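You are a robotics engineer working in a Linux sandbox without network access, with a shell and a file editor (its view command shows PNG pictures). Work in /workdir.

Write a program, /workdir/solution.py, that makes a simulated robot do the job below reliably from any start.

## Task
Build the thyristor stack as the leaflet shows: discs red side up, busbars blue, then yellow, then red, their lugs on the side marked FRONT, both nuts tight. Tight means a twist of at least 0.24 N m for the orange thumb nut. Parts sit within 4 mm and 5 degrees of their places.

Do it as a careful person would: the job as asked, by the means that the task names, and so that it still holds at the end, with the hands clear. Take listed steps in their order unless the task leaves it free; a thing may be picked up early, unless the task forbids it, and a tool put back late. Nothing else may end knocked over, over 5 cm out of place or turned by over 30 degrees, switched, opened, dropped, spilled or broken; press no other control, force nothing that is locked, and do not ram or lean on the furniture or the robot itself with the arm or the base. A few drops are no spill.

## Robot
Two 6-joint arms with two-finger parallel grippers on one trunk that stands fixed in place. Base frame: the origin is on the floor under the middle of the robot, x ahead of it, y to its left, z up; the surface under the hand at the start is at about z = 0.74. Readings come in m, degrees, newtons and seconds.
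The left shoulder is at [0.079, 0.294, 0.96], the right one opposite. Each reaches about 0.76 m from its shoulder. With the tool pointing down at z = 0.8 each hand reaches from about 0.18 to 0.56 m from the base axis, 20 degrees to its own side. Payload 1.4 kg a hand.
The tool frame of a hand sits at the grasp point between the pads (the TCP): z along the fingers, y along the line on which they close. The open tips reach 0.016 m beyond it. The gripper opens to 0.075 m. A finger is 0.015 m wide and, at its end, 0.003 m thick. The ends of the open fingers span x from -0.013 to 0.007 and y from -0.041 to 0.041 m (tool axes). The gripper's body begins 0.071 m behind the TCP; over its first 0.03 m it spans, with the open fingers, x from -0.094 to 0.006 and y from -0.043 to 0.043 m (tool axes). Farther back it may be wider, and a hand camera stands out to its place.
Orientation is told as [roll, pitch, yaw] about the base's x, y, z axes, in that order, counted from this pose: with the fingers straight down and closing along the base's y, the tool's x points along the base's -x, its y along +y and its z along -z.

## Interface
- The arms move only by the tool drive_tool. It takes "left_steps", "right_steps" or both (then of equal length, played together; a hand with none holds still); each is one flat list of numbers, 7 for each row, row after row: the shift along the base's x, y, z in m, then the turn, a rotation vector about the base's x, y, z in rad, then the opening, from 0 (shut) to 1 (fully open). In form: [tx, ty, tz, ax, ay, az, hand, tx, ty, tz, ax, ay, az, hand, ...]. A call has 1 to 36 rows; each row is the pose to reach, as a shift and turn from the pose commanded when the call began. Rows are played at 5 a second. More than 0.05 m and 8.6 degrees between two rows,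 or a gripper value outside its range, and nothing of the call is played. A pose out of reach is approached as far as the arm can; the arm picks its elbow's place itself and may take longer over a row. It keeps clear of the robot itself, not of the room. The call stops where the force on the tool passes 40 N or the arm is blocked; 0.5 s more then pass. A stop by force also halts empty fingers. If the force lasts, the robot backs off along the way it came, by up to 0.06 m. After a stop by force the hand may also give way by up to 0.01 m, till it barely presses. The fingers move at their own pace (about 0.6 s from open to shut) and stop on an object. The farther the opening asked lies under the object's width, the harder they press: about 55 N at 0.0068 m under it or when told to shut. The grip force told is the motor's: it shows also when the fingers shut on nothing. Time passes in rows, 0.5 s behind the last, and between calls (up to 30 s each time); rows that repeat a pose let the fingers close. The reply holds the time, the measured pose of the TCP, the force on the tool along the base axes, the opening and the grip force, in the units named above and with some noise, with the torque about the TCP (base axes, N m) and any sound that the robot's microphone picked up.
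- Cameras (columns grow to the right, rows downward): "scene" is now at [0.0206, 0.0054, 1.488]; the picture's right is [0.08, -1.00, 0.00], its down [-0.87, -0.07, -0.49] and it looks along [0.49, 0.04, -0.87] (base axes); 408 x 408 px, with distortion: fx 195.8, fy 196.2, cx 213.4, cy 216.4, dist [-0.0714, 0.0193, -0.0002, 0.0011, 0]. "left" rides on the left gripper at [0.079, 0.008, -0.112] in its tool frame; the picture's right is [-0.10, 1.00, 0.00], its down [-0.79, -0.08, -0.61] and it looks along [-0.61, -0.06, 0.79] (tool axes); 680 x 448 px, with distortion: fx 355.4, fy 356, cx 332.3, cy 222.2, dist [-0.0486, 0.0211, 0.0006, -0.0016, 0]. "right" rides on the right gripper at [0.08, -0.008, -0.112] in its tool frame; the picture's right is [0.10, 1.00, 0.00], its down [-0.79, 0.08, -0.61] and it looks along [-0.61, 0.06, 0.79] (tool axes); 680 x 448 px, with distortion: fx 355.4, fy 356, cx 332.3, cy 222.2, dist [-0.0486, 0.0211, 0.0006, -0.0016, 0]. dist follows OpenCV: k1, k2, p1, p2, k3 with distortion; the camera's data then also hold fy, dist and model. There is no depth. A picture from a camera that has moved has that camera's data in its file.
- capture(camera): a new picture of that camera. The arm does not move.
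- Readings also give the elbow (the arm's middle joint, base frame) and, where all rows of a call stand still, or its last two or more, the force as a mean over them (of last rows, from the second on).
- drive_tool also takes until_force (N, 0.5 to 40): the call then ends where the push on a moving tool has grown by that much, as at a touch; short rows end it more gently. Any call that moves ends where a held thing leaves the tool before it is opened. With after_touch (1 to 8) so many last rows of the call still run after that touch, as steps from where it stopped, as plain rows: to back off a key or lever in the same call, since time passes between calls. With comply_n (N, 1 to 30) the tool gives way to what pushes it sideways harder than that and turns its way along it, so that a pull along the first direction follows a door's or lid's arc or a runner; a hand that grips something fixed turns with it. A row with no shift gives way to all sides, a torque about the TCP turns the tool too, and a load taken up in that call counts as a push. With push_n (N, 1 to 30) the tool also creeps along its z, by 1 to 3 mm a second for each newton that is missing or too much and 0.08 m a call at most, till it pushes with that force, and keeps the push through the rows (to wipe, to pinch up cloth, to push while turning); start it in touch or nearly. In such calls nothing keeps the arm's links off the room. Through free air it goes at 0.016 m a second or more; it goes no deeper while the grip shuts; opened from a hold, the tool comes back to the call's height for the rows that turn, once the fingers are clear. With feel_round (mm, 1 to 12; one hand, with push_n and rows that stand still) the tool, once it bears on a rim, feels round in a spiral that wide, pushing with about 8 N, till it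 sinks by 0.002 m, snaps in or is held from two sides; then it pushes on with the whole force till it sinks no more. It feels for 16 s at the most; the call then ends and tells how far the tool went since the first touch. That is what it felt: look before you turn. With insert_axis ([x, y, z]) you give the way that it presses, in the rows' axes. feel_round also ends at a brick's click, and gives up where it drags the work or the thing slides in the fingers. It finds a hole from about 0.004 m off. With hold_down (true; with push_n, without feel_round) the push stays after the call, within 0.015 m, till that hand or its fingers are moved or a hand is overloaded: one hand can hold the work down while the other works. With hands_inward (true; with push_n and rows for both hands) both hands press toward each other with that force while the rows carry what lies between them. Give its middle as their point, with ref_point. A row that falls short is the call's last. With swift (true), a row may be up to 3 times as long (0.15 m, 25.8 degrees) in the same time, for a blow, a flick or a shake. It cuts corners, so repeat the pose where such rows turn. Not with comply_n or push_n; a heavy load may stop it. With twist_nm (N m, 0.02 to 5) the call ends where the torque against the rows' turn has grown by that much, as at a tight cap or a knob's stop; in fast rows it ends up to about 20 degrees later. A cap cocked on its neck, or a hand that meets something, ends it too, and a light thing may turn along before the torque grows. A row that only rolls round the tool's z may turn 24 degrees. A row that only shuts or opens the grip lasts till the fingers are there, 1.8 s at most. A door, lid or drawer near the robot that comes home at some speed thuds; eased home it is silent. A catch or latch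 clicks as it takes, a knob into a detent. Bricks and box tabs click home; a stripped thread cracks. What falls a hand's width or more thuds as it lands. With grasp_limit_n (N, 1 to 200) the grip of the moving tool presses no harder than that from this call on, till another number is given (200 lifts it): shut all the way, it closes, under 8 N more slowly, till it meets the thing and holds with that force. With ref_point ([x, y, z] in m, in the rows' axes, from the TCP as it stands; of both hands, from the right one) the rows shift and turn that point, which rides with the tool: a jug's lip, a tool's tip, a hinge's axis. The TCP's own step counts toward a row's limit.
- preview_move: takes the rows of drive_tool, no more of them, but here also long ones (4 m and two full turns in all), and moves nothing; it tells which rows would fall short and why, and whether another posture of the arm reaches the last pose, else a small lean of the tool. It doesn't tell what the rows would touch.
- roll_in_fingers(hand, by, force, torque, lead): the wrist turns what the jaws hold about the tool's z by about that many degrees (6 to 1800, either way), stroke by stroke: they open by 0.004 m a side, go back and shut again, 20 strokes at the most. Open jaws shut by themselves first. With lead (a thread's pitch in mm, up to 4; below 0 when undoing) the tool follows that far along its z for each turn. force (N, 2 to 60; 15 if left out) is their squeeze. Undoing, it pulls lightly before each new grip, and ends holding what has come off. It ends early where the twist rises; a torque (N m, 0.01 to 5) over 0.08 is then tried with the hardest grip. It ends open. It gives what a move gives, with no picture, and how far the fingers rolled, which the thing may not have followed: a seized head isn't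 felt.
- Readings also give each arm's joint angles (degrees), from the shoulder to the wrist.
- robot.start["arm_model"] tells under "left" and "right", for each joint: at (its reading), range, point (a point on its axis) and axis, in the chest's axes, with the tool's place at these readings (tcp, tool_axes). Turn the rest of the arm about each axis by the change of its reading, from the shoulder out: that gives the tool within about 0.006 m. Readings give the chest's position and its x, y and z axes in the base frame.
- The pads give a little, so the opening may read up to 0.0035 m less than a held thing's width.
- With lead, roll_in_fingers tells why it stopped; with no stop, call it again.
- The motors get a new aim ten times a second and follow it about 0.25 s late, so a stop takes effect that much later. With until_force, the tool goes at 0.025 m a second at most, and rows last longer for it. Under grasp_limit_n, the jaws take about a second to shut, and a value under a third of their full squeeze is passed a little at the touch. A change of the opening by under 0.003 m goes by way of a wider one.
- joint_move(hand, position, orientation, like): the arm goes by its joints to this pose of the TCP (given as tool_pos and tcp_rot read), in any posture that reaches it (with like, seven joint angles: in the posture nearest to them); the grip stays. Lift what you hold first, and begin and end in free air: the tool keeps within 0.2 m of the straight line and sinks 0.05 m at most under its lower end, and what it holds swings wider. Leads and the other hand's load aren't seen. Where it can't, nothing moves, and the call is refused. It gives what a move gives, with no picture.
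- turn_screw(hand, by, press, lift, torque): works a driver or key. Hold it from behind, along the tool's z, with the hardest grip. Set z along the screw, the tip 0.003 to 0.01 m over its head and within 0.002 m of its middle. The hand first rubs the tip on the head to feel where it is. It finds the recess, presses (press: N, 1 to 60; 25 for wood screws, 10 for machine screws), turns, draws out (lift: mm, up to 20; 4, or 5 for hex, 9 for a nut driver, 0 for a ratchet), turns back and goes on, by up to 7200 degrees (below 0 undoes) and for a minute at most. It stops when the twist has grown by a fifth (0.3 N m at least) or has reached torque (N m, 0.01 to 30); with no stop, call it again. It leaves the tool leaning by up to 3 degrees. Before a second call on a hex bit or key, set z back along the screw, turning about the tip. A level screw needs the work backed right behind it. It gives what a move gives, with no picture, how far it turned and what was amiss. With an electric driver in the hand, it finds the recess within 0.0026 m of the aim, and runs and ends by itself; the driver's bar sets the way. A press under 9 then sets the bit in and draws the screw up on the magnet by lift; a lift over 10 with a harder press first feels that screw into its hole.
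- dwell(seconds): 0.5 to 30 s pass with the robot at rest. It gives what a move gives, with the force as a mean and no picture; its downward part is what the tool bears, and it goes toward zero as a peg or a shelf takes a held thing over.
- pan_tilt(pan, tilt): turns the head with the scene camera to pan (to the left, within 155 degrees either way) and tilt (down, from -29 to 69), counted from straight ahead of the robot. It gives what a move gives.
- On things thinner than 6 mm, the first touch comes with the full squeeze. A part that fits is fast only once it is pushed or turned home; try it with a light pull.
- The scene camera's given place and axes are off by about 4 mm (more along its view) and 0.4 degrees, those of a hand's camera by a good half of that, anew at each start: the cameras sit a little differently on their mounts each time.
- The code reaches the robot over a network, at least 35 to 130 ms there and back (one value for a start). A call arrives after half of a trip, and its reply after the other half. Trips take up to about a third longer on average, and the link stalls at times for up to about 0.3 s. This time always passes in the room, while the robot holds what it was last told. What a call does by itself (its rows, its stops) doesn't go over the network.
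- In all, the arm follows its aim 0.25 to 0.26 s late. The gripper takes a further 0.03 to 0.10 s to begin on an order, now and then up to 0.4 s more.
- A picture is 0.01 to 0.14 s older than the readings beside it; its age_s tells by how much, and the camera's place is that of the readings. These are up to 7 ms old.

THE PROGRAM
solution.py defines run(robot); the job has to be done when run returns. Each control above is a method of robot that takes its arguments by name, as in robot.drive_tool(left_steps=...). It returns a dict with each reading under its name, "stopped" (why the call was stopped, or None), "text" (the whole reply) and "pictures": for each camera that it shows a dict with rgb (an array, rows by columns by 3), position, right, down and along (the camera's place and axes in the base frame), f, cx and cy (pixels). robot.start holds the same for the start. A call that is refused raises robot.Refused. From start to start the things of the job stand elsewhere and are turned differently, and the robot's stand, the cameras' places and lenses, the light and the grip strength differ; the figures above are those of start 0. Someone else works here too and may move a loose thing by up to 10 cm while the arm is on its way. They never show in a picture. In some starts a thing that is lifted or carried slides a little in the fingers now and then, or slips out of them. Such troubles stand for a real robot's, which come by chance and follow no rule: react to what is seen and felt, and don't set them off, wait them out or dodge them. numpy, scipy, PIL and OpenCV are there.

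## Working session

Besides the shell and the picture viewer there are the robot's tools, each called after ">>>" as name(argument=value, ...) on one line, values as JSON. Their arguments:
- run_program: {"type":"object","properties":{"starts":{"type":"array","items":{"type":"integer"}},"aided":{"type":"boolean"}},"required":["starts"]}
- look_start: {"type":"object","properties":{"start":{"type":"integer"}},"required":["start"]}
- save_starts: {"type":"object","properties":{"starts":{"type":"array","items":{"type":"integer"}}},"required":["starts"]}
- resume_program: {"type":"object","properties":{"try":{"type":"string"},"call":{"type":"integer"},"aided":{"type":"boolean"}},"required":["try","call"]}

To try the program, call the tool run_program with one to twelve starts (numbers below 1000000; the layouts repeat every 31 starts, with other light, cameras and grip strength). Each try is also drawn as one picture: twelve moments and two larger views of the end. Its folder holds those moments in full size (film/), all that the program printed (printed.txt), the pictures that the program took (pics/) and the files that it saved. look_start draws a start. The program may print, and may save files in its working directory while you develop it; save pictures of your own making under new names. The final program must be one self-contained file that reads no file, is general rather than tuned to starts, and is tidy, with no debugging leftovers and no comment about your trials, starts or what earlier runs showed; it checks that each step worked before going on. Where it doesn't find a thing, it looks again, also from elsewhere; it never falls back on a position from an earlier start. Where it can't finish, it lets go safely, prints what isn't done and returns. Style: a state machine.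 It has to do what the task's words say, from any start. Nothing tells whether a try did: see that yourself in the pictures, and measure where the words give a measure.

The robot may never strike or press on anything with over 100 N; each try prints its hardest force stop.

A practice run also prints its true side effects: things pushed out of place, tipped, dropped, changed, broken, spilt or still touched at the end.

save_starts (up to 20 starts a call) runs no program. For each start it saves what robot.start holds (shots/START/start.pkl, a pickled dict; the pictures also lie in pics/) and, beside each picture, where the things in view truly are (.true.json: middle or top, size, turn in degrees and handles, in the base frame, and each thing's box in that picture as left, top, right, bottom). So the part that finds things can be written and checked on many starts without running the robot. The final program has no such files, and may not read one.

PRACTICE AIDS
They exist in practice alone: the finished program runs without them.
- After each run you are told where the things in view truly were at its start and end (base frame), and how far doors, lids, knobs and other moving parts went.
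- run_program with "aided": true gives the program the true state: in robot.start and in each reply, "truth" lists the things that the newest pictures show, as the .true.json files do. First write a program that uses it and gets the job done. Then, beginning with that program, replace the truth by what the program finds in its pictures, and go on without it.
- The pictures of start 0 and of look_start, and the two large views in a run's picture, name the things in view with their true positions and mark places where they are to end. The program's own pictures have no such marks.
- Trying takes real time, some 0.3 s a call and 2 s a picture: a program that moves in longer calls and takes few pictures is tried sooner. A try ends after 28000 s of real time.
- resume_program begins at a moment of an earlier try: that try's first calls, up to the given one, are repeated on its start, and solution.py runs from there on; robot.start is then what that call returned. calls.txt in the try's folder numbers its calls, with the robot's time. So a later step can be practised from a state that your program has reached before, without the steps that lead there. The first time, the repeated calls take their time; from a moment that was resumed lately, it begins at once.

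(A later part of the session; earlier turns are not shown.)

```bash
cd /workdir; cat src/a_*.py src/b_*.py
```

```text
from collections import namedtuple

import cv2
import numpy as np
from scipy import ndimage
from scipy.sparse.csgraph import dijkstra
from scipy.spatial import ConvexHull
from scipy.spatial.transform import Rotation

MM, DEG = 1e-3, np.pi / 180
EX, EY, EZ = np.eye(3)
TABLE = 0.74


class Trouble(Exception):
    """A step did not work out."""


# ---------------------------------------------------------------- rigid motions

def shift(x=0.0, y=0.0, z=0.0):
    x, y, z = np.broadcast_arrays(x, y, z)
    T = np.tile(np.eye(4), x.shape + (1, 1))
    T[..., :3, 3] = np.stack([x, y, z], -1)
    return T


def turn(axis, angle):
    """Turn about the x (0), y (1) or z (2) axis."""
    i, j = (axis + 1) % 3, (axis + 2) % 3
    T = np.tile(np.eye(4), np.shape(angle) + (1, 1))
    T[..., i, i] = T[..., j, j] = np.cos(angle)
    T[..., j, i] = np.sin(angle)
    T[..., i, j] = -np.sin(angle)
    return T


def inv(T):
    out = T.copy()
    out[..., :3, :3] = T[..., :3, :3].swapaxes(-1, -2)
    out[..., :3, 3:] = -out[..., :3, :3] @ T[..., :3, 3:]
    return out


def carry(T, points):
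    return points @ T[..., :3, :3].swapaxes(-1, -2) + T[..., None, :3, 3]


def nudge(x):
    """The motion of a shift and a rotation vector."""
    x = np.asarray(x, float)
    T = shift(x[..., 0], x[..., 1], x[..., 2])
    T[..., :3, :3] = Rotation.from_rotvec(x[..., 3:]).as_matrix()
    return T


def step_between(A, B):
    """Shift and rotation vector from A to B, in the axes that both are given in."""
    spin = Rotation.from_matrix(B[..., :3, :3] @ A[..., :3, :3].swapaxes(-1, -2))
    return np.concatenate([B[..., :3, 3] - A[..., :3, 3], spin.as_rotvec()], -1)


def stepped(A, step):
    T = nudge(step)
    T[..., :3, :3] = T[..., :3, :3] @ A[..., :3, :3]
    T[..., :3, 3] += A[..., :3, 3]
    return T


def between(A, B, count):
    return stepped(A, np.linspace(0, 1, count + 1)[1:, None] * step_between(A, B))


def adjoint(T):
    R, p = T[:3, :3], T[:3, 3]
    return np.block([[R, np.cross(p, R.T).T], [np.zeros((3, 3)), R]])


def norm(v):
    return np.linalg.norm(v, axis=-1)


def yaw_of(T):
    return np.arctan2(T[..., 1, 0], T[..., 0, 0])


def wrap(angle, period=2 * np.pi):
    return (angle + period / 2) % period - period / 2


def grid(*axes):
    """All combinations of the given values, as one flat array for each axis."""
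    return [a.ravel() for a in np.meshgrid(*axes, indexing='ij')]


def spread(xy, z, tilt, yaw):
    """Standard deviations of a pose, from mm and degrees."""
    return np.array([xy * MM, xy * MM, z * MM, tilt * DEG, tilt * DEG, yaw * DEG])


DOWN = turn(1, np.pi)


def tool_axes(heading, lean, roll=0.0):
    """The tool pointing down, leant forward along its heading, rolled about its fingers."""
    return turn(2, heading) @ turn(1, -np.asarray(lean)) @ turn(2, roll) @ DOWN


# ---------------------------------------------------------------- convex solids

FACES = 14


def solid(corners):
    """Half-spaces (normal, offset) of the hull of some points, padded to one length."""
    planes = np.unique(ConvexHull(corners).equations.round(7), axis=0) * [1, 1, 1, -1]
    return planes[np.arange(FACES) % len(planes)]


def box_corners(low, high):
    return np.stack(grid(*zip(low, high)), 1).astype(float)


def moved_solids(T, solids):
    normals = solids[..., :3] @ T[:3, :3].T
    return np.concatenate([normals, solids[..., 3:] + normals @ T[:3, 3:]], -1)


def hidden(eye, points, solids):
    """Which points lie behind one of the solids."""
    if not len(solids) or not len(points):
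        return np.zeros(len(points), bool)
    rays = points - eye
    slope = (rays @ solids[..., :3].reshape(-1, 3).T).reshape(len(rays), -1, FACES)
    t = (solids[..., 3] - solids[..., :3] @ eye - 0.3 * MM) / (slope + 1e-12)
    enter = np.where(slope < 0, t, 0).max(2)
    leave = np.where(slope < 0, 9, t).min(2)
    return (enter < np.minimum(leave, 1 - MM / norm(rays)[:, None])).any(1)


def box_distance(points, low, high):
    out = np.maximum(low - points, points - high)
    return norm(np.maximum(out, 0)) + np.minimum(out.max(-1), 0)


class Field:
    """Distance to a union of convex hulls, looked up in a grid."""

    def __init__(self, hulls, cell, pad=0.036):
        corners = np.vstack(hulls)
        self.cell, self.low = cell, corners.min(0) - pad
        self.size = np.ceil((corners.max(0) + pad - self.low) / cell).astype(int) + 1
        x, y, z = np.ix_(*[self.low[k] + cell * np.arange(self.size[k]) for k in range(3)])
        free = np.ones(self.size, bool)
        for hull in hulls:
            free &= np.any([a * x + b * y + c * z > d + cell / 2
                            for a, b, c, d in ConvexHull(hull).equations * [1, 1, 1, -1]], 0)
        distance = ndimage.distance_transform_edt(free) - ndimage.distance_transform_edt(~free)
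        self.values = (distance * cell).astype(np.float32)

    def __call__(self, points):
        index = np.clip(((points - self.low) / self.cell + 0.5).astype(np.int32), 0, self.size - 1)
        return self.values[index[..., 0], index[..., 1], index[..., 2]]


# ---------------------------------------------------------------- the parts, drawn in mm

ROD_X, ROD_TOP = 42 * MM, 188 * MM
CLUMP = 15 * MM
PAD = np.array([[1, 0, 13]]) * MM
TIP = np.array([[-5, 0, 16], [6, 0, 16]]) * MM
LEANS = (0, 10, 20, 28, 35, 40, 44, 48, 52, 56)


def around(count):
    a = (np.arange(count) + 0.5) * 2 * np.pi / count
    return np.c_[np.cos(a), np.sin(a), 0 * a]


def spaced(low, high, gap):
    return np.linspace(low, high, int(np.ceil((high - low) / gap)) + 1)


class Shape:
    """Edges and coloured spots to see a thing by; hulls and skin points to keep clear of it."""

    def __init__(self, name, height, symmetry, weight):
        self.name, self.height, self.symmetry, self.weight = name, height * MM, symmetry, weight
        self.edges, self.drums, self.spots, self.hulls, self.skin, self.grips = [], [], [], [], [], []

    def edge(self, point, along, first, second, dark, outline_only):
        self.edges.append(np.r_[np.multiply(point, MM), along, first, second, dark, outline_only])

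    def circle(self, x, z, radius, up, out, count, outline_only=False, dark=0):
        for e in around(count):
            self.edge([x, 0, z] + radius * e, np.cross(EZ, e), up * EZ, out * e, dark * e, outline_only)

    def box(self, low, high, counts=(0, 0, 0), outline_only=False):
        ends, axes = np.array([low, high], float), np.eye(3)
        self.hulls.append(box_corners(low, high) * MM)
        points = np.stack(grid(*[spaced(a, b, 5) for a, b in zip(low, high)]), 1)
        self.skin.append(points[(points[:, None] == ends).any((1, 2))] * MM)
        for k, count in enumerate(counts):
            i, j = (k + 1) % 3, (k + 2) % 3
            for a, b, t in zip(*grid([0, 1], [0, 1], (np.arange(count) + 0.5) / max(count, 1))):
                point = np.zeros(3)
                point[[i, j, k]] = ends[a, i], ends[b, j], low[k] + t * (high[k] - low[k])
                self.edge(point, axes[k], axes[i] * (2 * a - 1), axes[j] * (2 * b - 1), 0 * EZ, outline_only)

    def drum(self, x, radius, low, high, sides=0, dark=0):
        rims = [[x, 0, z] + radius * around(12) for z in (low, high)]
        self.hulls.append(np.vstack(rims) * MM)
        self.skin += [([x, 0, z] + radius * around(int(radius * 1.3) + 2)) * MM for z in spaced(low, high, 5)]
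        self.skin += [([x, 0, high] + r * around(int(r) + 1)) * MM for r in spaced(0, radius, 6)]
        for t in (np.arange(sides) + 0.5) / max(sides, 1):
            self.drums.append([x * MM, 0, (low + t * (high - low)) * MM, radius * MM, dark])

    def ring(self, z):
        for radius, out in ((19.4, 1), (17.0, -1)):
            self.circle(0, z + 3, radius, 1, out, 18, True, -out)
            self.circle(0, z, radius, -1, out, 18, True, -out)
        self.skin.append((18.5 * around(24) + [0, 0, z + 3]) * MM)

    def holes(self, low, high, radius, dark):
        for x in (-42, 42):
            self.circle(x, high, radius, 1, -1, 10, not dark, -dark)
            self.circle(x, low, radius, -1, -1, 10, not dark, -dark)

    def paint(self, colour, points, normal=EZ):
        points = np.stack(grid(*points), 1) if isinstance(points, tuple) else points
        self.spots.append(np.c_[points * MM, np.broadcast_to(normal, points.shape),
                                np.full(len(points), list(COLOURS).index(colour))])

    def grip(self, width, x, y, low, heading, leans, cost=0.0):
        """Ways to pinch the thing on the upright line through (x, y), with the fingertips down to a height."""
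        for lean in leans:
            T = tool_axes(heading * DEG, lean * DEG)
            T[:3, 3] = np.array([x, y, 0]) * MM - carry(T, PAD)[0]
            T[2, 3] = low * MM - carry(T, TIP)[:, 2].min() + T[2, 3]
            self.grips.append((T, width * MM, cost + abs(lean) / 40))

    def finish(self):
        count = int(round(2 * np.pi / (self.symmetry or 10 * DEG)))
        self.twins = turn(2, np.arange(count) * 2 * np.pi / count)
        self.edges, self.drums = np.array(self.edges), np.array(self.drums).reshape(-1, 5)
        self.spots, self.skin = np.vstack(self.spots), np.vstack(self.skin)
        self.solids = np.array([solid(hull) for hull in self.hulls])
        self.corners = np.vstack(self.hulls)
        self.middle = (self.corners.min(0) + self.corners.max(0)) / 2
        self.radius = norm(self.corners - self.middle).max()
        self.field = Field(self.hulls, 1.5 * MM)
        cells = np.unique(np.floor((self.skin - self.middle) / CLUMP + 0.5), axis=0, return_inverse=True)[1].ravel()
        clumps = [self.skin[cells == k] for k in range(cells.max() + 1)]
        self.clumps = np.array([clump[np.linspace(0, len(clump) - 1, 16).round().astype(int)] for clump in clumps])
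        return self

    def outline(self, eye):
        """Edge points that face an eye: their places, their directions and their darker sides."""
        E = self.edges
        view = eye - E[:, :3]
        view /= norm(view)[:, None]
        a, b = (view * E[:, 6:9]).sum(1), (view * E[:, 9:12]).sum(1)
        sharp = np.where(E[:, 12:15].any(1), a > 0.15, (a > 0) | (b > 0))
        found = [E[np.where(E[:, 15] > 0, (a > 0) ^ (b > 0), sharp)][:, [0, 1, 2, 3, 4, 5, 12, 13, 14]]]
        centre, radius, dark = self.drums[:, :3], self.drums[:, 3:4], self.drums[:, 4:]
        toward = (eye - centre) * [1, 1, 0]
        cosine = np.minimum(radius / norm(toward)[:, None], 0.99)
        toward /= norm(toward)[:, None]
        for side in (1, -1):
            out = toward * cosine + side * np.cross(EZ, toward) * np.sqrt(1 - cosine ** 2)
            found.append(np.c_[centre + radius * out, 0 * out + EZ, out * dark])
        return np.vstack(found)


def foot_shape():
    s = Shape('foot', 15.5, 2 * np.pi, 12.0)
    s.box((-65, -37.5, 0), (65, 37.5, 15.5), (12, 7, 1))
    s.ring(15.5)
    for x in (-42, 42):
        s.drum(x, 5.1, 15.5, 162, sides=20, dark=-1)
        s.drum(x, 3.8, 165, 187, sides=4)
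        s.circle(x, 15.5, 5.1, -1, 1, 10, True, -1)
        s.paint('black', ([x], [0], spaced(40, 150, 12)), 0 * EZ)
    s.paint('slate', (spaced(-59, 59, 17), [-31, -22, 22, 31], [15.5]))
    return s.finish()


def rest_shape():
    s = Shape('busbar rest', 10, np.pi, 1.0)
    for x in (-44, 44):
        s.box((x - 10, -125, 0), (x + 10, 125, 10), (2, 24, 0))
        s.paint('wood', ([x - 6, x + 6], spaced(-120, 120, 16), [10]))
    for y in (-45, 45):
        s.box((-34, y - 6, 0), (34, y + 6, 4))
    return s.finish()


def block_shape():
    s = Shape('cooling block', 22, np.pi, 2.5)
    s.box((-55, -28, 0), (55, 28, 22), (12, 7, 0))
    s.ring(22)
    s.holes(0, 22, 6.5, 1)
    s.paint('grey', (spaced(-50, 50, 20), [-23, 23], [22]))
    s.paint('grey', ([-50, -28, 0, 28, 50], [-10, 10], [22]))
    s.paint('black', 18.2 * around(6) + 24 * EZ)
    s.paint('grey', (spaced(-50, 50, 20), [-23, -11, 11, 23], [0]), -EZ)
    for x in (-48, -42, -34, -24, -12, 0, 15, 30):
        s.grip(56, x, 0, 4, 0, (-20, -10) + LEANS, abs(x) / 15)
    return s.finish()


def insulator_shape():
    s = Shape('insulator', 18, 0, 0.4)
    s.drum(0, 20.9, 4.3, 13.5, sides=3)
    s.drum(0, 15.5, 0, 18)
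    for up, body, boss in ((1, 13.5, 18), (-1, 4.3, 0)):
        s.circle(0, body, 20.8, up, 1, 24, up < 0)
        s.circle(0, boss, 15.5, up, 1, 20, up < 0)
        s.paint('brown', np.vstack([18 * around(10) + body * EZ, 8 * around(5) + boss * EZ]), up * EZ)
    s.paint('brown', 21 * around(10) + 9 * EZ, around(10))
    s.grip(42, 0, 0, 2.5, 0, (-20, -12) + LEANS[:-1])
    s.grip(42, 0, 0, 6, 0, (56, 61, 63))
    return s.finish()


def disc_shape():
    s = Shape('disc', 20, 0, 1.2)
    s.drum(0, 23.5, 6, 16, sides=3)
    s.drum(0, 25, 4, 6)
    s.drum(0, 15.5, 0, 20)
    s.circle(0, 16, 23.4, 1, 1, 24)
    s.circle(0, 4, 25, -1, 1, 24, True)
    for up, boss in ((1, 20), (-1, 0)):
        s.circle(0, boss, 15.5, up, 1, 20, up < 0)
        s.paint('grey', 9 * around(7) + boss * EZ, up * EZ)
    s.paint('red', 20.5 * around(14) + 16 * EZ)
    s.paint('grey', 20.5 * around(14) + 4 * EZ, -EZ)
    s.paint('grey', 23.5 * around(10) + 11 * EZ, around(10))
    s.grip(50, 0, 0, 2.5, 0, (-20, -12) + LEANS + (60, 63, 66))
    return s.finish()


def busbar_shape(colour, x):
    s = Shape(colour + ' busbar', 3, 2 * np.pi, 1.0)
    s.lug = x * MM
    s.box((-53.7, -14.4, 0), (53.7, 14.4, 3), (12, 4, 0), True)
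    s.box((x - 9, -50, 0), (x + 9, -14.4, 3), (0, 4, 0), True)
    s.box((x - 9, -50, 0), (x + 9, -46.5, 24), (4, 0, 4), True)
    s.holes(0, 3, 7.1, 0)
    for z, up in ((3, EZ), (0, -EZ)):
        s.paint('copper', (spaced(-49, 49, 14), [-10, 10], [z]), up)
        s.paint('copper', ([x], [-20, -26], [z]), up)
        s.paint(colour, ([x - 5, x + 5], [-42, -36], [z]), up)
    for y, out in ((-50, -EY), (-46.5, EY)):
        s.paint(colour, ([x - 5, x + 5], [y], [6, 15]), out)
    for heading in (90, -90):
        s.grip(18, x, -48, 3, heading, LEANS)
    for heading in (0, 180):
        s.grip(3.5, x, -48.2, 7, heading, LEANS[:7], 1)
    return s.finish()


def bar_shape():
    s = Shape('clamp bar', 10, np.pi, 2.5)
    s.box((-58, -15, 0), (58, 15, 10), (12, 4, 1))
    s.holes(0, 10, 4.5, 1)
    for z, up in ((10, EZ), (0, -EZ)):
        s.paint('brass', (spaced(-53, 53, 12), [-10, 10], [z]), up)
    for side in (-1, 1):
        s.paint('brass', (spaced(-50, 50, 25), [15 * side], [5]), side * EY)
    for x in (-50, -35, -20, 0, 20):
        s.grip(30, x, 0, 1.5, 0, (-20, -10) + LEANS, abs(x) / 15)
    return s.finish()


def nut_shape():
    s = Shape('thumb nut', 20, 0, 0.2)
    s.drum(0, 15.7, 6, 20, sides=4)
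    s.drum(0, 8, 0, 6)
    s.circle(0, 20, 15.6, 1, 1, 24, True)
    s.circle(0, 6, 15.6, -1, 1, 24, True)
    s.circle(0, 20, 4.1, 1, -1, 8, False, -1)
    for z, up in ((20, EZ), (6, -EZ)):
        s.paint('orange', 12 * around(10) + z * EZ, up)
    s.paint('orange', 15 * around(10) + 13 * EZ, around(10))
    s.grip(31, 0, 0, 5, 0, LEANS)
    return s.finish()


# ---------------------------------------------------------------- the gripper, drawn in mm

FULL_OPENING = 0.075
FINGER_OUTLINE = np.array([[9.0, 16.6, -41.1], [7.2, 7.0, -13.5], [6.3, 2.7, 15.4], [5.0, 0.4, 15.9],
                           [-6.1, -0.1, 14.1], [-31.6, 0.6, -17.1]]) * MM
CAMERA_MIDDLE = np.array([0.087, 0, -0.122])


def slices(*rows):
    """A piece of a finger from its cuts: (z, far x, near x, thickness)."""
    return np.vstack([box_corners((far, 0, z), (near, thick, z)) for z, far, near, thick in rows]) * MM


class Gripper:
    FINGER = [slices((16, -5, 6, 3), (-12, -30, 7, 7)), slices((-12, -30, 7, 7), (-38, -60, 8, 17)),
              slices((-38, -60, 8, 17), (-51, -95, 8, 19), (-58, -95, 8, 21), (-72, -95, 8, 25))]

    def __init__(self, side):
        camera = shift(*CAMERA_MIDDLE + 0.008 * side * EY) @ turn(2, 5.8 * side * DEG) @ turn(1, -38 * DEG)
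        self.body = [box_corners((-94, -44, -101), (6, 44, -70)) * MM,
                     np.vstack([[-44, 0, z] + 33 * around(12) for z in (-101, -190)]) * MM,
                     carry(camera, box_corners((-13.5,) * 3, (13.5,) * 3) * MM),
                     carry(camera, box_corners((-5,) * 3, (5,) * 3) * MM)]
        self.body[3] = np.vstack([self.body[3], box_corners((-20, -5, -133), (-20, 5, -117)) * MM])
        self.finger_field, self.body_field = Field(self.FINGER, MM), Field(self.body, 2 * MM)
        self.finger_solids = np.array([solid(hull) for hull in self.FINGER])
        self.body_solids = np.array([solid(hull) for hull in self.body])

    def distance(self, points, opening, tips):
        """Distance of points from the gripper, with a discount on what lies at the fingertips."""
        folded = np.stack([points[..., 0], abs(points[..., 1]) - opening / 2, points[..., 2]], -1)
        discount = tips * np.clip(points[..., 2] / TIP[0, 2], 0, 1)
        return np.minimum(self.finger_field(folded) + discount, self.body_field(points))

    def corners(self, opening):
        finger = np.unique(np.vstack(self.FINGER), axis=0) + opening / 2 * EY
        return np.vstack([finger, finger * [1, -1, 1]]), np.vstack(self.body[:3])

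    def solids(self, opening, own_eye):
        finger = moved_solids(shift(y=opening / 2), self.finger_solids)
        out = np.concatenate([finger, finger * [1, -1, 1, 1], self.body_solids[:2 if own_eye else 4]])
        return out + [0, 0, 0, (1.5 if own_eye else 4) * MM]
```

```bash
cd /workdir; cat src/c_*.py src/d_*.py src/e_*.py src/f_*.py src/g_*.py
```

```text
# ---------------------------------------------------------------- what the robot believes

class Belief:
    """One Kalman filter over the errors of the arms, the cameras and all things."""

    def __init__(self):
        self.frames, self.cov = [], np.zeros((0, 0))

    def add(self, frame, sigma):
        frame.slot = slice(len(self.cov), len(self.cov) + len(sigma))
        self.frames.append(frame)
        self.cov = np.pad(self.cov, (0, len(sigma)))
        self.loosen(frame, sigma)

    def loosen(self, frame, sigma):
        self.cov[frame.slot, frame.slot] += np.diag(sigma ** 2) if sigma.ndim == 1 else sigma @ sigma.T

    def put(self, frame, T, sigma, parent=None):
        """Forget where a frame was: it is now at T in its parent."""
        frame.T, frame.parent = T, parent
        self.cov[frame.slot] = self.cov[:, frame.slot] = 0
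        self.loosen(frame, sigma)

    def link(self, frame, other=None):
        """How the errors move a frame against another, in the frame's own axes."""
        J = frame.jacobian(len(self.cov))
        if other is not None:
            J = J - other.jacobian(len(self.cov))
        return adjoint(inv(frame.world())) @ J

    def doubt(self, frame, other=None):
        H = self.link(frame, other)
        return H @ self.cov @ H.T

    def learn(self, frame, other, weight, pull, floor):
        """Take in a sighting, given as the normal equations of the frame's relative pose."""
        soften = np.linalg.inv(np.eye(6) + weight * floor ** 2)
        weight, pull = soften @ weight, soften @ pull
        H = self.link(frame, other)
        cross = self.cov @ H.T
        gain = cross @ np.linalg.inv(np.eye(6) + weight @ H @ cross)
        self.cov -= gain @ weight @ cross.T
        self.cov = (self.cov + self.cov.T) / 2
        change = gain @ pull
        for each in self.frames:
            each.correct(change[each.slot])


class Frame:
    """An uncertain pose in a parent frame, or in the room."""

    def __init__(self, belief, T, sigma, parent=None):
        self.T, self.parent = T, parent
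        belief.add(self, sigma)

    def world(self):
        return self.T if self.parent is None else self.parent.world() @ self.T

    def jacobian(self, size):
        J = np.zeros((6, size)) if self.parent is None else self.parent.jacobian(size)
        J[:, self.slot] = adjoint(self.world())
        return J

    def correct(self, change):
        self.T = self.T @ nudge(change)


SHOULDER_OUT, UPPER_ARM, FOREARM, WRIST_LINK = 0.02, 0.264, 0.2522, 0.074
FOREARM_RISE = 13.76 * DEG
WRIST_TO_TCP = shift(0.1663, 0, -0.0441) @ turn(1, np.pi / 2)
JOINT_AXES = [2, 1, 1, 1, 2, 0]
JOINT_LOW = np.array([-140, -88, 0, -88, -88, -118]) * DEG
JOINT_HIGH = np.array([140, 118, 161, 88, 88, 118]) * DEG


def chain(q):
    """Frames of the six joints and the tool for yaw, shoulder, bend, pitch, side and roll."""
    links = [shift(), shift(SHOULDER_OUT), shift(z=UPPER_ARM) @ turn(1, -np.pi / 2),
             shift(FOREARM) @ turn(1, FOREARM_RISE), shift(WRIST_LINK), shift()]
    frames = [np.eye(4)]
    for k, link in enumerate(links):
        frames.append(frames[-1] @ link @ turn(JOINT_AXES[k], q[..., k]))
    return np.stack(frames[1:] + [frames[-1] @ WRIST_TO_TCP], -3)


def unchain(T):
    """Joint angles for a tool pose, elbow up. Out of reach, the bend is zero."""
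    W = T @ inv(WRIST_TO_TCP)
    yaw = np.arctan2(W[..., 1, 3], W[..., 0, 3])
    M = turn(2, -yaw) @ W
    pitch = wrap(np.arctan2(-M[..., 2, 0], M[..., 0, 0]) - np.pi / 2) + np.pi / 2
    out = M[..., 0, 3] - SHOULDER_OUT - WRIST_LINK * np.cos(pitch)
    up = M[..., 2, 3] + WRIST_LINK * np.sin(pitch)
    cosine = (out ** 2 + up ** 2 - UPPER_ARM ** 2 - FOREARM ** 2) / (2 * UPPER_ARM * FOREARM)
    bend = np.arccos(np.clip(cosine, -1, 1))
    rise = np.arctan2(up, out) + np.arctan2(FOREARM * np.sin(bend), UPPER_ARM + FOREARM * np.cos(bend))
    return np.stack([yaw, np.pi / 2 - rise, bend, pitch + rise - bend - FOREARM_RISE,
                     np.arcsin(np.clip(M[..., 1, 0], -1, 1)), np.arctan2(-M[..., 1, 2], M[..., 1, 1])], -1)


def joint_lines(frames):
    axes = np.stack([frames[..., k, :3, axis] for k, axis in enumerate(JOINT_AXES)], -2)
    return frames[..., :6, :3, 3], axes


def weight_torque(frames, point, first=6):
    """Torque of one newton of weight at a point on each joint before it."""
    places, axes = joint_lines(frames)
    return -np.cross(axes, point[..., None, :] - places)[..., 2] * (np.arange(6) < first)


class Hand:
    """Where a tool truly is: the joints have offsets, give under load and have some play."""

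    OFFSET = np.array([1.5, 2, 2, 3, 3, 3]) * DEG
    GIVE = np.array([0, 0.06, 0.1, 0.5, 0.5, 0.5]) * DEG
    PLAY = np.array([0.06, 0.05, 0.06, 0.12, 0.12, 0.15]) * DEG

    def __init__(self, belief, place):
        self.belief, self.place = belief, place
        self.base = Frame(belief, place, spread(2, 2, 0.3, 0.3))
        self.error, self.q, self.load = np.zeros(18), np.zeros(6), 0.0
        belief.add(self, np.r_[self.OFFSET, self.GIVE, self.PLAY])

    def torque(self, q):
        F = chain(q)
        return (weight_torque(F, F[..., 2, :3, 3], 2) * 13 + weight_torque(F, F[..., 3, :3, 3], 3) * 10
                + weight_torque(F, carry(F[..., 6, :, :], np.array([[-0.044, 0, -0.11]]))[..., 0, :]) * 9
                + weight_torque(F, F[..., 6, :3, 3]) * self.load)

    def offset(self, q):
        return self.error[:6] + self.error[6:12] * self.torque(q) + self.error[12:]

    def frames(self, q):
        return self.base.T @ chain(q + self.offset(q))

    def world(self):
        return self.frames(self.q)[6]

    def joints(self, T, margin=3 * DEG, bend=14 * DEG):
        """Joint readings that bring the tool to T, and whether the arm can take them."""
        true = unchain(inv(self.base.T) @ T)
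        q = true - self.offset(true - self.offset(true))
        ok = ((q > JOINT_LOW + margin) & (q < JOINT_HIGH - margin)).all(-1)
        return q, ok & (np.minimum(q[..., 2], true[..., 2]) > bend)

    def read(self, T):
        q = unchain(inv(self.place) @ T)
        keep = np.exp(-abs(q - self.q) / (3 * DEG) - 0.02)
        self.q = q
        self.error[12:] *= keep
        cov, play = self.belief.cov, slice(self.slot.stop - 6, self.slot.stop)
        cov[play] *= keep[:, None]
        cov[:, play] *= keep
        cov[play, play] += np.diag((1 - keep ** 2) * self.PLAY ** 2)

    def jacobian(self, size):
        J = self.base.jacobian(size)
        places, axes = joint_lines(self.frames(self.q))
        screws = np.vstack([np.cross(places, axes).T, axes.T])
        J[:, self.slot] = np.hstack([screws, screws * self.torque(self.q), screws])
        return J

    def correct(self, change):
        self.error += change


# ---------------------------------------------------------------- pictures

def camera_pose(picture):
    u, _, vt = np.linalg.svd(np.c_[picture['right'], picture['down'], picture['along']])
    T = shift(*picture['position'])
    T[:3, :3] = u @ vt
    return T


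def sample(image, uv):
    flat = uv.reshape(-1, uv.shape[-2], 2).astype(np.float32)
    values = np.concatenate([cv2.remap(image, part, None, cv2.INTER_LINEAR, borderMode=cv2.BORDER_REPLICATE)
                             for part in np.array_split(flat, len(flat) // 30000 + 1)])
    return values.reshape(uv.shape[:-1] + image.shape[2:])


class Picture:
    def __init__(self, data, camera):
        self.camera, self.rgb = camera, np.asarray(data['rgb'], np.float32)
        self.size = np.array(self.rgb.shape[1::-1])
        self.focal = np.array([data['f'], data.get('fy', data['f'])])
        self.centre = np.array([data['cx'], data['cy']])
        self.lens = np.array(data.get('dist', np.zeros(5)), float)
        self.smooth = cv2.GaussianBlur(self.rgb, (0, 0), 0.7)
        level = np.median(self.smooth, (0, 1)) + 15
        image = self.smooth * (90 / np.sqrt(level * level.mean())).astype(np.float32)
        self.gx, self.gy = cv2.Scharr(image, -1, 1, 0) / 32, cv2.Scharr(image, -1, 0, 1) / 32
        xx, yy, xy = (cv2.GaussianBlur((a * b).sum(2), (0, 0), 1.5)
                      for a, b in ((self.gx, self.gx), (self.gy, self.gy), (self.gx, self.gy)))
        self.grain = np.dstack([xx - yy, 2 * xy]) / (xx + yy + 6)[..., None]

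    def project(self, points):
        """Pixels of points that are given in the camera's axes."""
        depth = np.maximum(points[..., 2], 1e-3)
        x, y = points[..., 0] / depth, points[..., 1] / depth
        r = np.minimum(x * x + y * y, 2.5)
        k1, k2, p1, p2 = self.lens[:4]
        g = 1 + k1 * r + k2 * r * r
        return np.stack([x * g + 2 * p1 * x * y + p2 * (r + 2 * x * x),
                         y * g + p1 * (r + 2 * y * y) + 2 * p2 * x * y], -1) * self.focal + self.centre

    def shows(self, points, blockers):
        uv = self.project(points)
        ok = (uv > 3).all(1) & (uv < self.size - 4).all(1) & (points[:, 2] > 0.03)
        ok[ok] = ~hidden(np.zeros(3), points[ok], blockers)
        return ok

    def across(self, points, along, dark):
        """Pixels of edge points, the normals of the edges there, and which way is darker."""
        uv = self.project(points)
        tangent = self.project(points + 1e-4 * along) - uv
        normal = tangent[..., ::-1] * [-1, 1] / (norm(tangent)[..., None] + 1e-12)
        return uv, normal, np.sign(((self.project(points + 1e-4 * dark) - uv) * normal).sum(-1))

    def edge_offsets(self, uv, normal, darker, span):
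        """How far along each normal the likeliest edge lies, and whether there is one."""
        steps = np.arange(-span, span + 0.01, 0.5)
        line = uv[:, None] + steps[:, None] * normal[:, None]
        gx, gy = sample(self.gx, line), sample(self.gy, line)
        nx, ny = normal[:, 0, None, None], normal[:, 1, None, None]
        slope = gx * nx + gy * ny
        strength = norm(slope)
        peak = np.zeros(strength.shape, bool)
        peak[:, 1:-1] = (strength[:, 1:-1] >= strength[:, :-2]) & (strength[:, 1:-1] > strength[:, 2:])
        peak &= (norm(gy * nx - gx * ny) < 0.6 * strength) & (strength > 2) & (darker[:, None] * slope.sum(2) <= 0)
        score = peak * np.sqrt(np.minimum(strength, 14)) * np.exp(-(steps / span) ** 2)
        rows, best = np.arange(len(uv)), score.argmax(1)
        found, best = score[rows, best] > 0, np.clip(best, 1, len(steps) - 2)
        a, b, c = (strength[rows, best + k] for k in (-1, 0, 1))
        return found * (steps[best] + 0.25 * (a - c) / np.minimum(a - 2 * b + c, -1e-6)), found

    def facing_edges(self, shape, T, blockers):
        edges = shape.outline(inv(T)[:3, 3])
        return edges[self.shows(carry(T, edges[:, :3]), np.concatenate([blockers, moved_solids(T, shape.solids)]))]

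    def sweep(self, shape, T, doubt, blockers, keep=4):
        """The poses near T whose edges best follow the grain of the picture."""
        edges = self.facing_edges(shape, T, blockers)
        if len(edges) < 8:
            return [T]
        edges, random = edges[::len(edges) // 60 + 1], np.random.default_rng(0)
        values, axes = np.linalg.eigh(doubt)
        best = np.zeros((1, 6))
        for scale, count in ((1.1, 2000), (0.3, 800), (0.15, 400)):
            x = best[np.arange(count) % len(best)]
            x[len(best):] += scale * (random.normal(size=(count - len(best), 6)) * np.sqrt(abs(values))) @ axes.T
            poses = T @ nudge(x)
            uv = self.project(carry(poses, edges[:, :3]))
            t = self.project(carry(poses, edges[:, :3] + 1e-4 * edges[:, 3:6])) - uv
            twice = np.stack([t[..., 1] ** 2 - t[..., 0] ** 2, -2 * t[..., 0] * t[..., 1]], -1)
            score = (sample(self.grain, uv) * twice / (norm(twice)[..., None] + 1e-12)).sum(2).mean(1)
            chosen = []
            while len(chosen) < 12 and score.max() > -1:
                chosen.append(score.argmax())
                score[norm(uv[:, ::6] - uv[chosen[-1], ::6]).mean(1) < 3] = -1
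            best = x[chosen]
        return list(T @ nudge(best[:keep]))


class Fit:
    """A shape laid onto the edges of a picture, starting from a guess."""

    def __init__(self, picture, shape, expected, doubt, blockers, guess=None, spans=(5, 4, 3, 2.5, 2)):
        self.share, self.count, self.surprise, self.T = 0.0, 0, np.inf, expected
        prior = np.linalg.inv(doubt + np.diag(spread(0.1, 0.1, 0.1, 0.1) ** 2))
        x = np.zeros(6) if guess is None else step_between(np.eye(4), inv(expected) @ guess)
        for round_, span in enumerate(spans):
            T = expected @ nudge(x)
            if round_ % 2 == 0:
                edges = picture.facing_edges(shape, T, blockers)
            if len(edges) < 8:
                return
            points, R = carry(T, edges[:, :3]), T[:3, :3]
            uv, normal, darker = picture.across(points, edges[:, 3:6] @ R.T, edges[:, 6:] @ R.T)
            offset, found = picture.edge_offsets(uv, normal, darker, span)
            slope = ((picture.project(points + 1e-5 * R.T[:, None]) - uv) * normal).sum(2).T / 1e-5
            J, dx = np.c_[slope, np.cross(edges[:, :3], slope)], np.zeros(6)
            for scale in (0.6, 0.45, 0.35, 0.35):
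                w = found / (1 + ((offset - J @ dx) / (scale * span)) ** 2) ** 2 / 0.6 ** 2
                self.weight = (J.T * w) @ J
                self.pull = self.weight @ x + (J.T * w) @ offset
                dx = np.linalg.solve(self.weight + prior, self.pull) - x
            x = x + dx
        self.matched = found & (abs(offset - J @ dx) < 1)
        self.T, self.edges, self.surprise = expected @ nudge(x), edges, x @ prior @ x
        self.share, self.count = self.matched.mean(), len(edges)


def best_fit(picture, shape, expected, doubt, blockers, guess=None):
    """Fit from the expected pose; sweep for better beginnings when that is not clearly right."""
    fits = [Fit(picture, shape, expected, doubt, blockers, guess)]
    blur = np.sqrt(np.trace(doubt[:3, :3])) * picture.focal[0] / norm(expected[:3, 3])
    if blur > 5 or (blur > 2.5 and fits[0].share < 0.7):
        starts = picture.sweep(shape, expected if guess is None else guess, doubt, blockers)
        fits += [Fit(picture, shape, expected, doubt, blockers, start) for start in starts]
    return max(fits, key=lambda fit: fit.share * np.sqrt(fit.count) - 0.02 * min(fit.surprise, 100))


class Fingers:
    """The outline of the open fingers, as their own camera sees it."""

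    solids = np.zeros((0, FACES, 4))

    def __init__(self, opening):
        rows = []
        for a, b, count in zip(FINGER_OUTLINE, FINGER_OUTLINE[1:], (8, 10, 2, 5, 12)):
            inward = np.array([-0.004, 0.003, -0.008]) - (a + b) / 2
            for t in np.arange(1, count + 1) / (count + 1):
                rows.append(np.r_[a + t * (b - a) + opening / 2 * EY, (b - a) / norm(b - a), inward / norm(inward)])
        self.rows = np.vstack([rows, np.array(rows) * np.tile([1, -1, 1], 3)])

    def outline(self, eye):
        return self.rows


# ---------------------------------------------------------------- keeping clear of things

FAR = 20 * MM
HAND_BALLS = np.array([[0, 25, -5, 27], [0, -25, -5, 27], [-25, 25, -42, 40], [-25, -25, -42, 40], [-45, 0, -85, 68],
                       [-44, 0, -140, 38], [-44, 0, -180, 38], [87, 0, -122, 30], [35, 0, -125, 25]]) * MM
ARM_RADII = np.array([40, 40, 40, 45, 45, 50]) * MM
BALL_RADII = np.r_[HAND_BALLS[:, 3], ARM_RADII]


class Thing(Frame):
    def __init__(self, belief, shape, T, sigma):
        super().__init__(belief, T, sigma)
        self.shape, self.stacked, self.missed = shape, False, 0

    def middle(self):
        return carry(self.world(), self.shape.middle[None])[0]


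def balls(frames):
    """Middles of the balls that cover a hand, its wrist and its forearm."""
    elbow, wrist = frames[..., 2:3, :3, 3], frames[..., 3:4, :3, 3]
    forearm = wrist + np.linspace(0, 1, 5)[:, None] * (elbow - wrist)
    return np.concatenate([carry(frames[..., 6, :, :], HAND_BALLS[:, :3]), frames[..., 4:5, :3, 3], forearm], -2)


def nearest(distance, T, things):
    """How near a body at each of the poses T comes to the things, up to FAR."""
    least = np.full(len(T), FAR)
    if things and len(T):
        clumps = np.concatenate([carry(thing.world(), thing.shape.clumps) for thing in things])
        V = inv(T)
        pose, clump = np.nonzero(distance(carry(V, clumps.mean(1))) < FAR + CLUMP)
        np.minimum.at(least, pose, distance(carry(V[pose], clumps[clump])).min(1, initial=FAR))
    return least


class Room:
    """The things, the bench that they lie on, and what stands round it."""

    def __init__(self):
        self.things = []
        self.bench, self.low, self.high = np.eye(4), np.array([0.15, -1]), np.array([1, 1])
        self.walls = []

    def others(self, *left_out):
        return [thing for thing in self.things if thing not in left_out]

    def over_bench(self, points):
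        """Distance of points from the bench top."""
        local = carry(inv(self.bench), points)
        return box_distance(local, np.r_[self.low - 0.01, -0.1], np.r_[self.high + 0.01, 0])

    def from_walls(self, points):
        return np.min([box_distance(carry(inv(T), points), low, high) for T, low, high in self.walls], 0)

    def gap(self, arm, q, opening, things, tips=0.0):
        """Clearance of an arm in the postures q. Its fingertips may come nearer by tips."""
        frames = arm.hand.frames(q)
        T, links = frames[:, 6], balls(frames)[:, len(HAND_BALLS):]
        fingers, body = (carry(T, points) for points in arm.gripper.corners(opening))
        gaps = [nearest(lambda points: arm.gripper.distance(points, opening, tips), T, things),
                self.over_bench(fingers).min(1) + 2 * tips, self.over_bench(body).min(1),
                self.from_walls(np.concatenate([fingers, body], 1)).min(1),
                (self.from_walls(links) - ARM_RADII).min(1)]
        for thing in things:
            if thing.shape.radius > 0.1:
                points = carry(thing.world(), thing.shape.clumps[::3, 0])
                gaps.append((norm(links[:, :, None] - points) - ARM_RADII[:, None]).min((1, 2)))
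        return np.min(gaps, 0)

    def gap_of(self, shape, T, things):
        """Clearance of a thing at the poses T from other things and the walls."""
        return np.minimum(nearest(shape.field, T, things), self.from_walls(carry(T, shape.corners)).min(1))


def apart(own, other):
    """Clearance between the balls of one arm in many postures and those of the other in some."""
    gaps = norm(own[:, None, :, None] - other[None, :, None]) - BALL_RADII[:, None] - BALL_RADII
    return gaps.min((1, 2, 3))
# ---------------------------------------------------------------- driving an arm

ROW_SHIFT, ROW_TURN, MOST_ROWS = 35 * MM, 6.5 * DEG, 36


def length(A, B):
    """The rows that it takes from A to B at full pace."""
    step = step_between(A, B)
    return np.maximum(norm(step[..., :3]) / ROW_SHIFT, norm(step[..., 3:]) / ROW_TURN)


def eased(A, B, pace):
    count = int(length(A, B) / pace) + 1
    return stepped(A, np.r_[np.arange(count) + 0.5, count][:, None] / count * step_between(A, B))


class Arm:
    """Commands are the wanted joint readings, plus a learnt trim, plus what friction and the load take away."""

    STIFFNESS = np.array([80, 80, 80, 10, 10, 10])
    FRICTION = np.array([0.1, 0.33, 0.3, 0.22, 0.18, 0.16]) * DEG

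    def __init__(self, robot, belief, side):
        self.robot, self.side, self.sign = robot, side, 1 if side == 'left' else -1
        self.gripper = Gripper(self.sign)
        self.hand = Hand(belief, shift(*np.add(robot.start['chest position'], [0.06, 0.3 * self.sign, 0])))
        self.take(robot.start)
        self.mounts = [inv(self.reading) @ camera_pose(robot.start['pictures'][side])]
        self.eye = Frame(belief, self.mounts[0], spread(1.5, 3.5, 0.2, 0.2), self.hand)
        self.command, self.aim, self.trim, self.lead = self.reading, self.hand.q, np.zeros(6), np.zeros(6)
        self.asked, self.bear, self.load_point = self.opening, 0.0, np.zeros((1, 3))
        self.held = self.partner = self.picture = None
        self.home = shift(0.26, 0.33 * self.sign, 1.02) @ tool_axes(0.0, 10 * DEG)

    def take(self, reply):
        self.reading = shift(*reply[self.side + '_tool_pos'])
        self.reading[:3, :3] = Rotation.from_euler('xyz', reply[self.side + '_tcp_rot'], degrees=True).as_matrix()
        self.reading = self.reading @ DOWN
        self.opening = reply[self.side + '_opening']
        self.hand.read(self.reading)

    def take_picture(self):
        data = self.robot.capture(camera=self.side)['pictures'][self.side]
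        self.mounts.append(inv(self.reading) @ camera_pose(data))
        mount = stepped(self.mounts[0], np.median(step_between(self.mounts[0], np.array(self.mounts)), 0))
        self.hand.read(camera_pose(data) @ inv(mount))
        self.picture = Picture(data, self.eye)
        return self.picture

    def aimed(self):
        return self.hand.frames(self.aim)[6]

    def balls(self):
        return balls(self.hand.frames(self.hand.q))[None]

    def sag(self, q):
        """How far a newton at the load point bends each joint."""
        frames = chain(q)
        return weight_torque(frames, carry(frames[..., 6, :, :], self.load_point)[..., 0, :]) / self.STIFFNESS

    def lead_on(self, change):
        self.lead = np.clip(self.lead + 1.5 * change, -self.FRICTION, self.FRICTION)
        return self.lead

    def play(self, joints, opening=None, bear=None, **options):
        """Play joint readings as rows, while the weight borne goes over to bear. Tells of a stop."""
        bears = np.linspace(self.bear, self.bear if bear is None else bear, min(len(joints), 3) + 1)[1:]
        bears = np.pad(bears, (0, len(joints) - len(bears)), 'edge')
        openings = np.broadcast_to(self.asked if opening is None else opening, len(joints))
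        leads = [self.lead_on(change) for change in np.diff(np.vstack([self.aim, joints]), axis=0)]
        poses = self.hand.place @ chain(joints + self.trim + leads - bears[:, None] * self.sag(joints))[:, 6]
        for part in np.array_split(np.arange(len(poses)), (len(poses) - 1) // MOST_ROWS + 1):
            rows = np.c_[step_between(self.command, poses[part]), np.clip(openings[part] / FULL_OPENING, 0, 1)]
            try:
                reply = self.robot.drive_tool(**{self.side + '_steps': rows.ravel().tolist()}, **options)
            except self.robot.Refused as refusal:
                raise Trouble(f'a move was refused ({refusal})')
            last = part[-1]
            self.command, self.aim, self.asked, self.bear = poses[last], joints[last], openings[last], bears[last]
            self.take(reply)
            self.partner.take(reply)
            if reply['stopped']:
                self.command, self.aim = self.reading, self.hand.q
                self.trim, self.lead = self.bear * self.sag(self.aim), np.zeros(6)
                return reply['stopped']

    def follow(self, way, pace=1.0, **options):
        """Go through poses in straight lines."""
        poses = np.concatenate([eased(A, B, pace) for A, B in zip([self.aimed(), *way], way)])
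        joints, ok = self.hand.joints(poses, 0.5 * DEG, 6 * DEG)
        if not ok[-1]:
            raise Trouble(f'the {self.side} arm does not reach that far')
        stop = self.play(joints, **options)
        if stop:
            raise Trouble(f'the {self.side} arm was stopped ({stop})')

    def settle(self, T, tolerance, points=PAD, tries=5):
        """Trim the commands, in free air, until some points of the tool are where T has them."""
        if length(self.aimed(), T) > 0.15:
            self.follow([T], 0.3)
        q = self.hand.joints(T)[0]
        for _ in range(tries):
            miss = carry(self.hand.world(), points) - carry(T, points)
            if norm(miss * [1, 1, 0.6]).max() < tolerance:
                break
            self.lead_on(0.5 * (self.aim - self.hand.q))
            self.trim = np.clip(self.trim + 0.6 * (self.aim - self.hand.q), -5 * DEG, 5 * DEG)
            self.play(q[None])
        return norm(carry(self.hand.world(), points) - carry(T, points)).max()

    def fingers(self, opening, **options):
        self.play(self.aim[None], opening, **options)
# ---------------------------------------------------------------- keeping track of things

SIGHTING = spread(0.2, 0.2, 0.2, 0.2)
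CREEP = spread(0.04, 0.03, 0.02, 0.03)


def convincing(fit):
    return fit.count >= 12 and fit.share > 0.52 and fit.surprise < 30


class Eyes:
    def __init__(self, belief, room):
        self.belief, self.room = belief, room

    def calibrate(self, arm, picture):
        """Learn how a camera sits on its hand from the open fingers."""
        fit = best_fit(picture, Fingers(arm.opening), inv(arm.eye.T), self.belief.doubt(arm.hand, arm.eye),
                       Fingers.solids)
        if convincing(fit):
            self.belief.learn(arm.hand, arm.eye, fit.weight, fit.pull, spread(0.15, 0.15, 0.1, 0.1))

    def blockers(self, arm, things):
        """The solids that may hide something from an arm's camera."""
        hands = [moved_solids(each.hand.world(), each.gripper.solids(each.opening, each is arm))
                 for each in (arm, arm.partner)]
        return np.concatenate(hands + [moved_solids(thing.world(), thing.shape.solids) for thing in things])

    def fit(self, arm, thing, slack=np.zeros(6)):
        V = inv(arm.eye.world())
        blockers = moved_solids(V, self.blockers(arm, self.room.others(thing)))
        doubt = self.belief.doubt(thing, arm.eye) + np.diag(slack ** 2)
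        return best_fit(arm.picture, thing.shape, V @ thing.world(), doubt, blockers)

    def accept(self, arm, thing, fit):
        self.belief.learn(thing, arm.eye, fit.weight, fit.pull, SIGHTING)
        thing.missed = 0

    def look(self, arm):
        """Take a picture and refine the belief. Gives the things that were seen where they were expected."""
        picture = arm.take_picture()
        V = inv(arm.eye.world())
        shown = [thing for thing in self.room.things
                 if picture.shows(carry(V @ thing.world(), thing.shape.corners), Fingers.solids).any()]
        shown.sort(key=lambda thing: np.trace(self.belief.doubt(thing, arm.eye)) / thing.shape.radius)
        seen, doubtful = {}, []
        for thing in shown:
            self.belief.loosen(thing, CREEP)
            fit = self.fit(arm, thing)
            if convincing(fit):
                self.accept(arm, thing, fit)
                seen[thing] = fit
            elif fit.count >= 25:
                doubtful.append(thing)
        for thing in doubtful:
            fit = self.fit(arm, thing)
            if not convincing(fit):
                slack = spread(6, 2, 2, 5) * [1, 1, 1, 1, 1, thing.shape.symmetry > 0]
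                first, fit = fit, self.fit(arm, thing, slack)
                if not convincing(fit) or fit.share < 0.68 or fit.count < 25:
                    thing.missed += first.share < 0.4 and first.count >= 40
                    continue
                self.belief.loosen(thing, slack)
            self.accept(arm, thing, fit)
            seen[thing] = fit
        return seen
```

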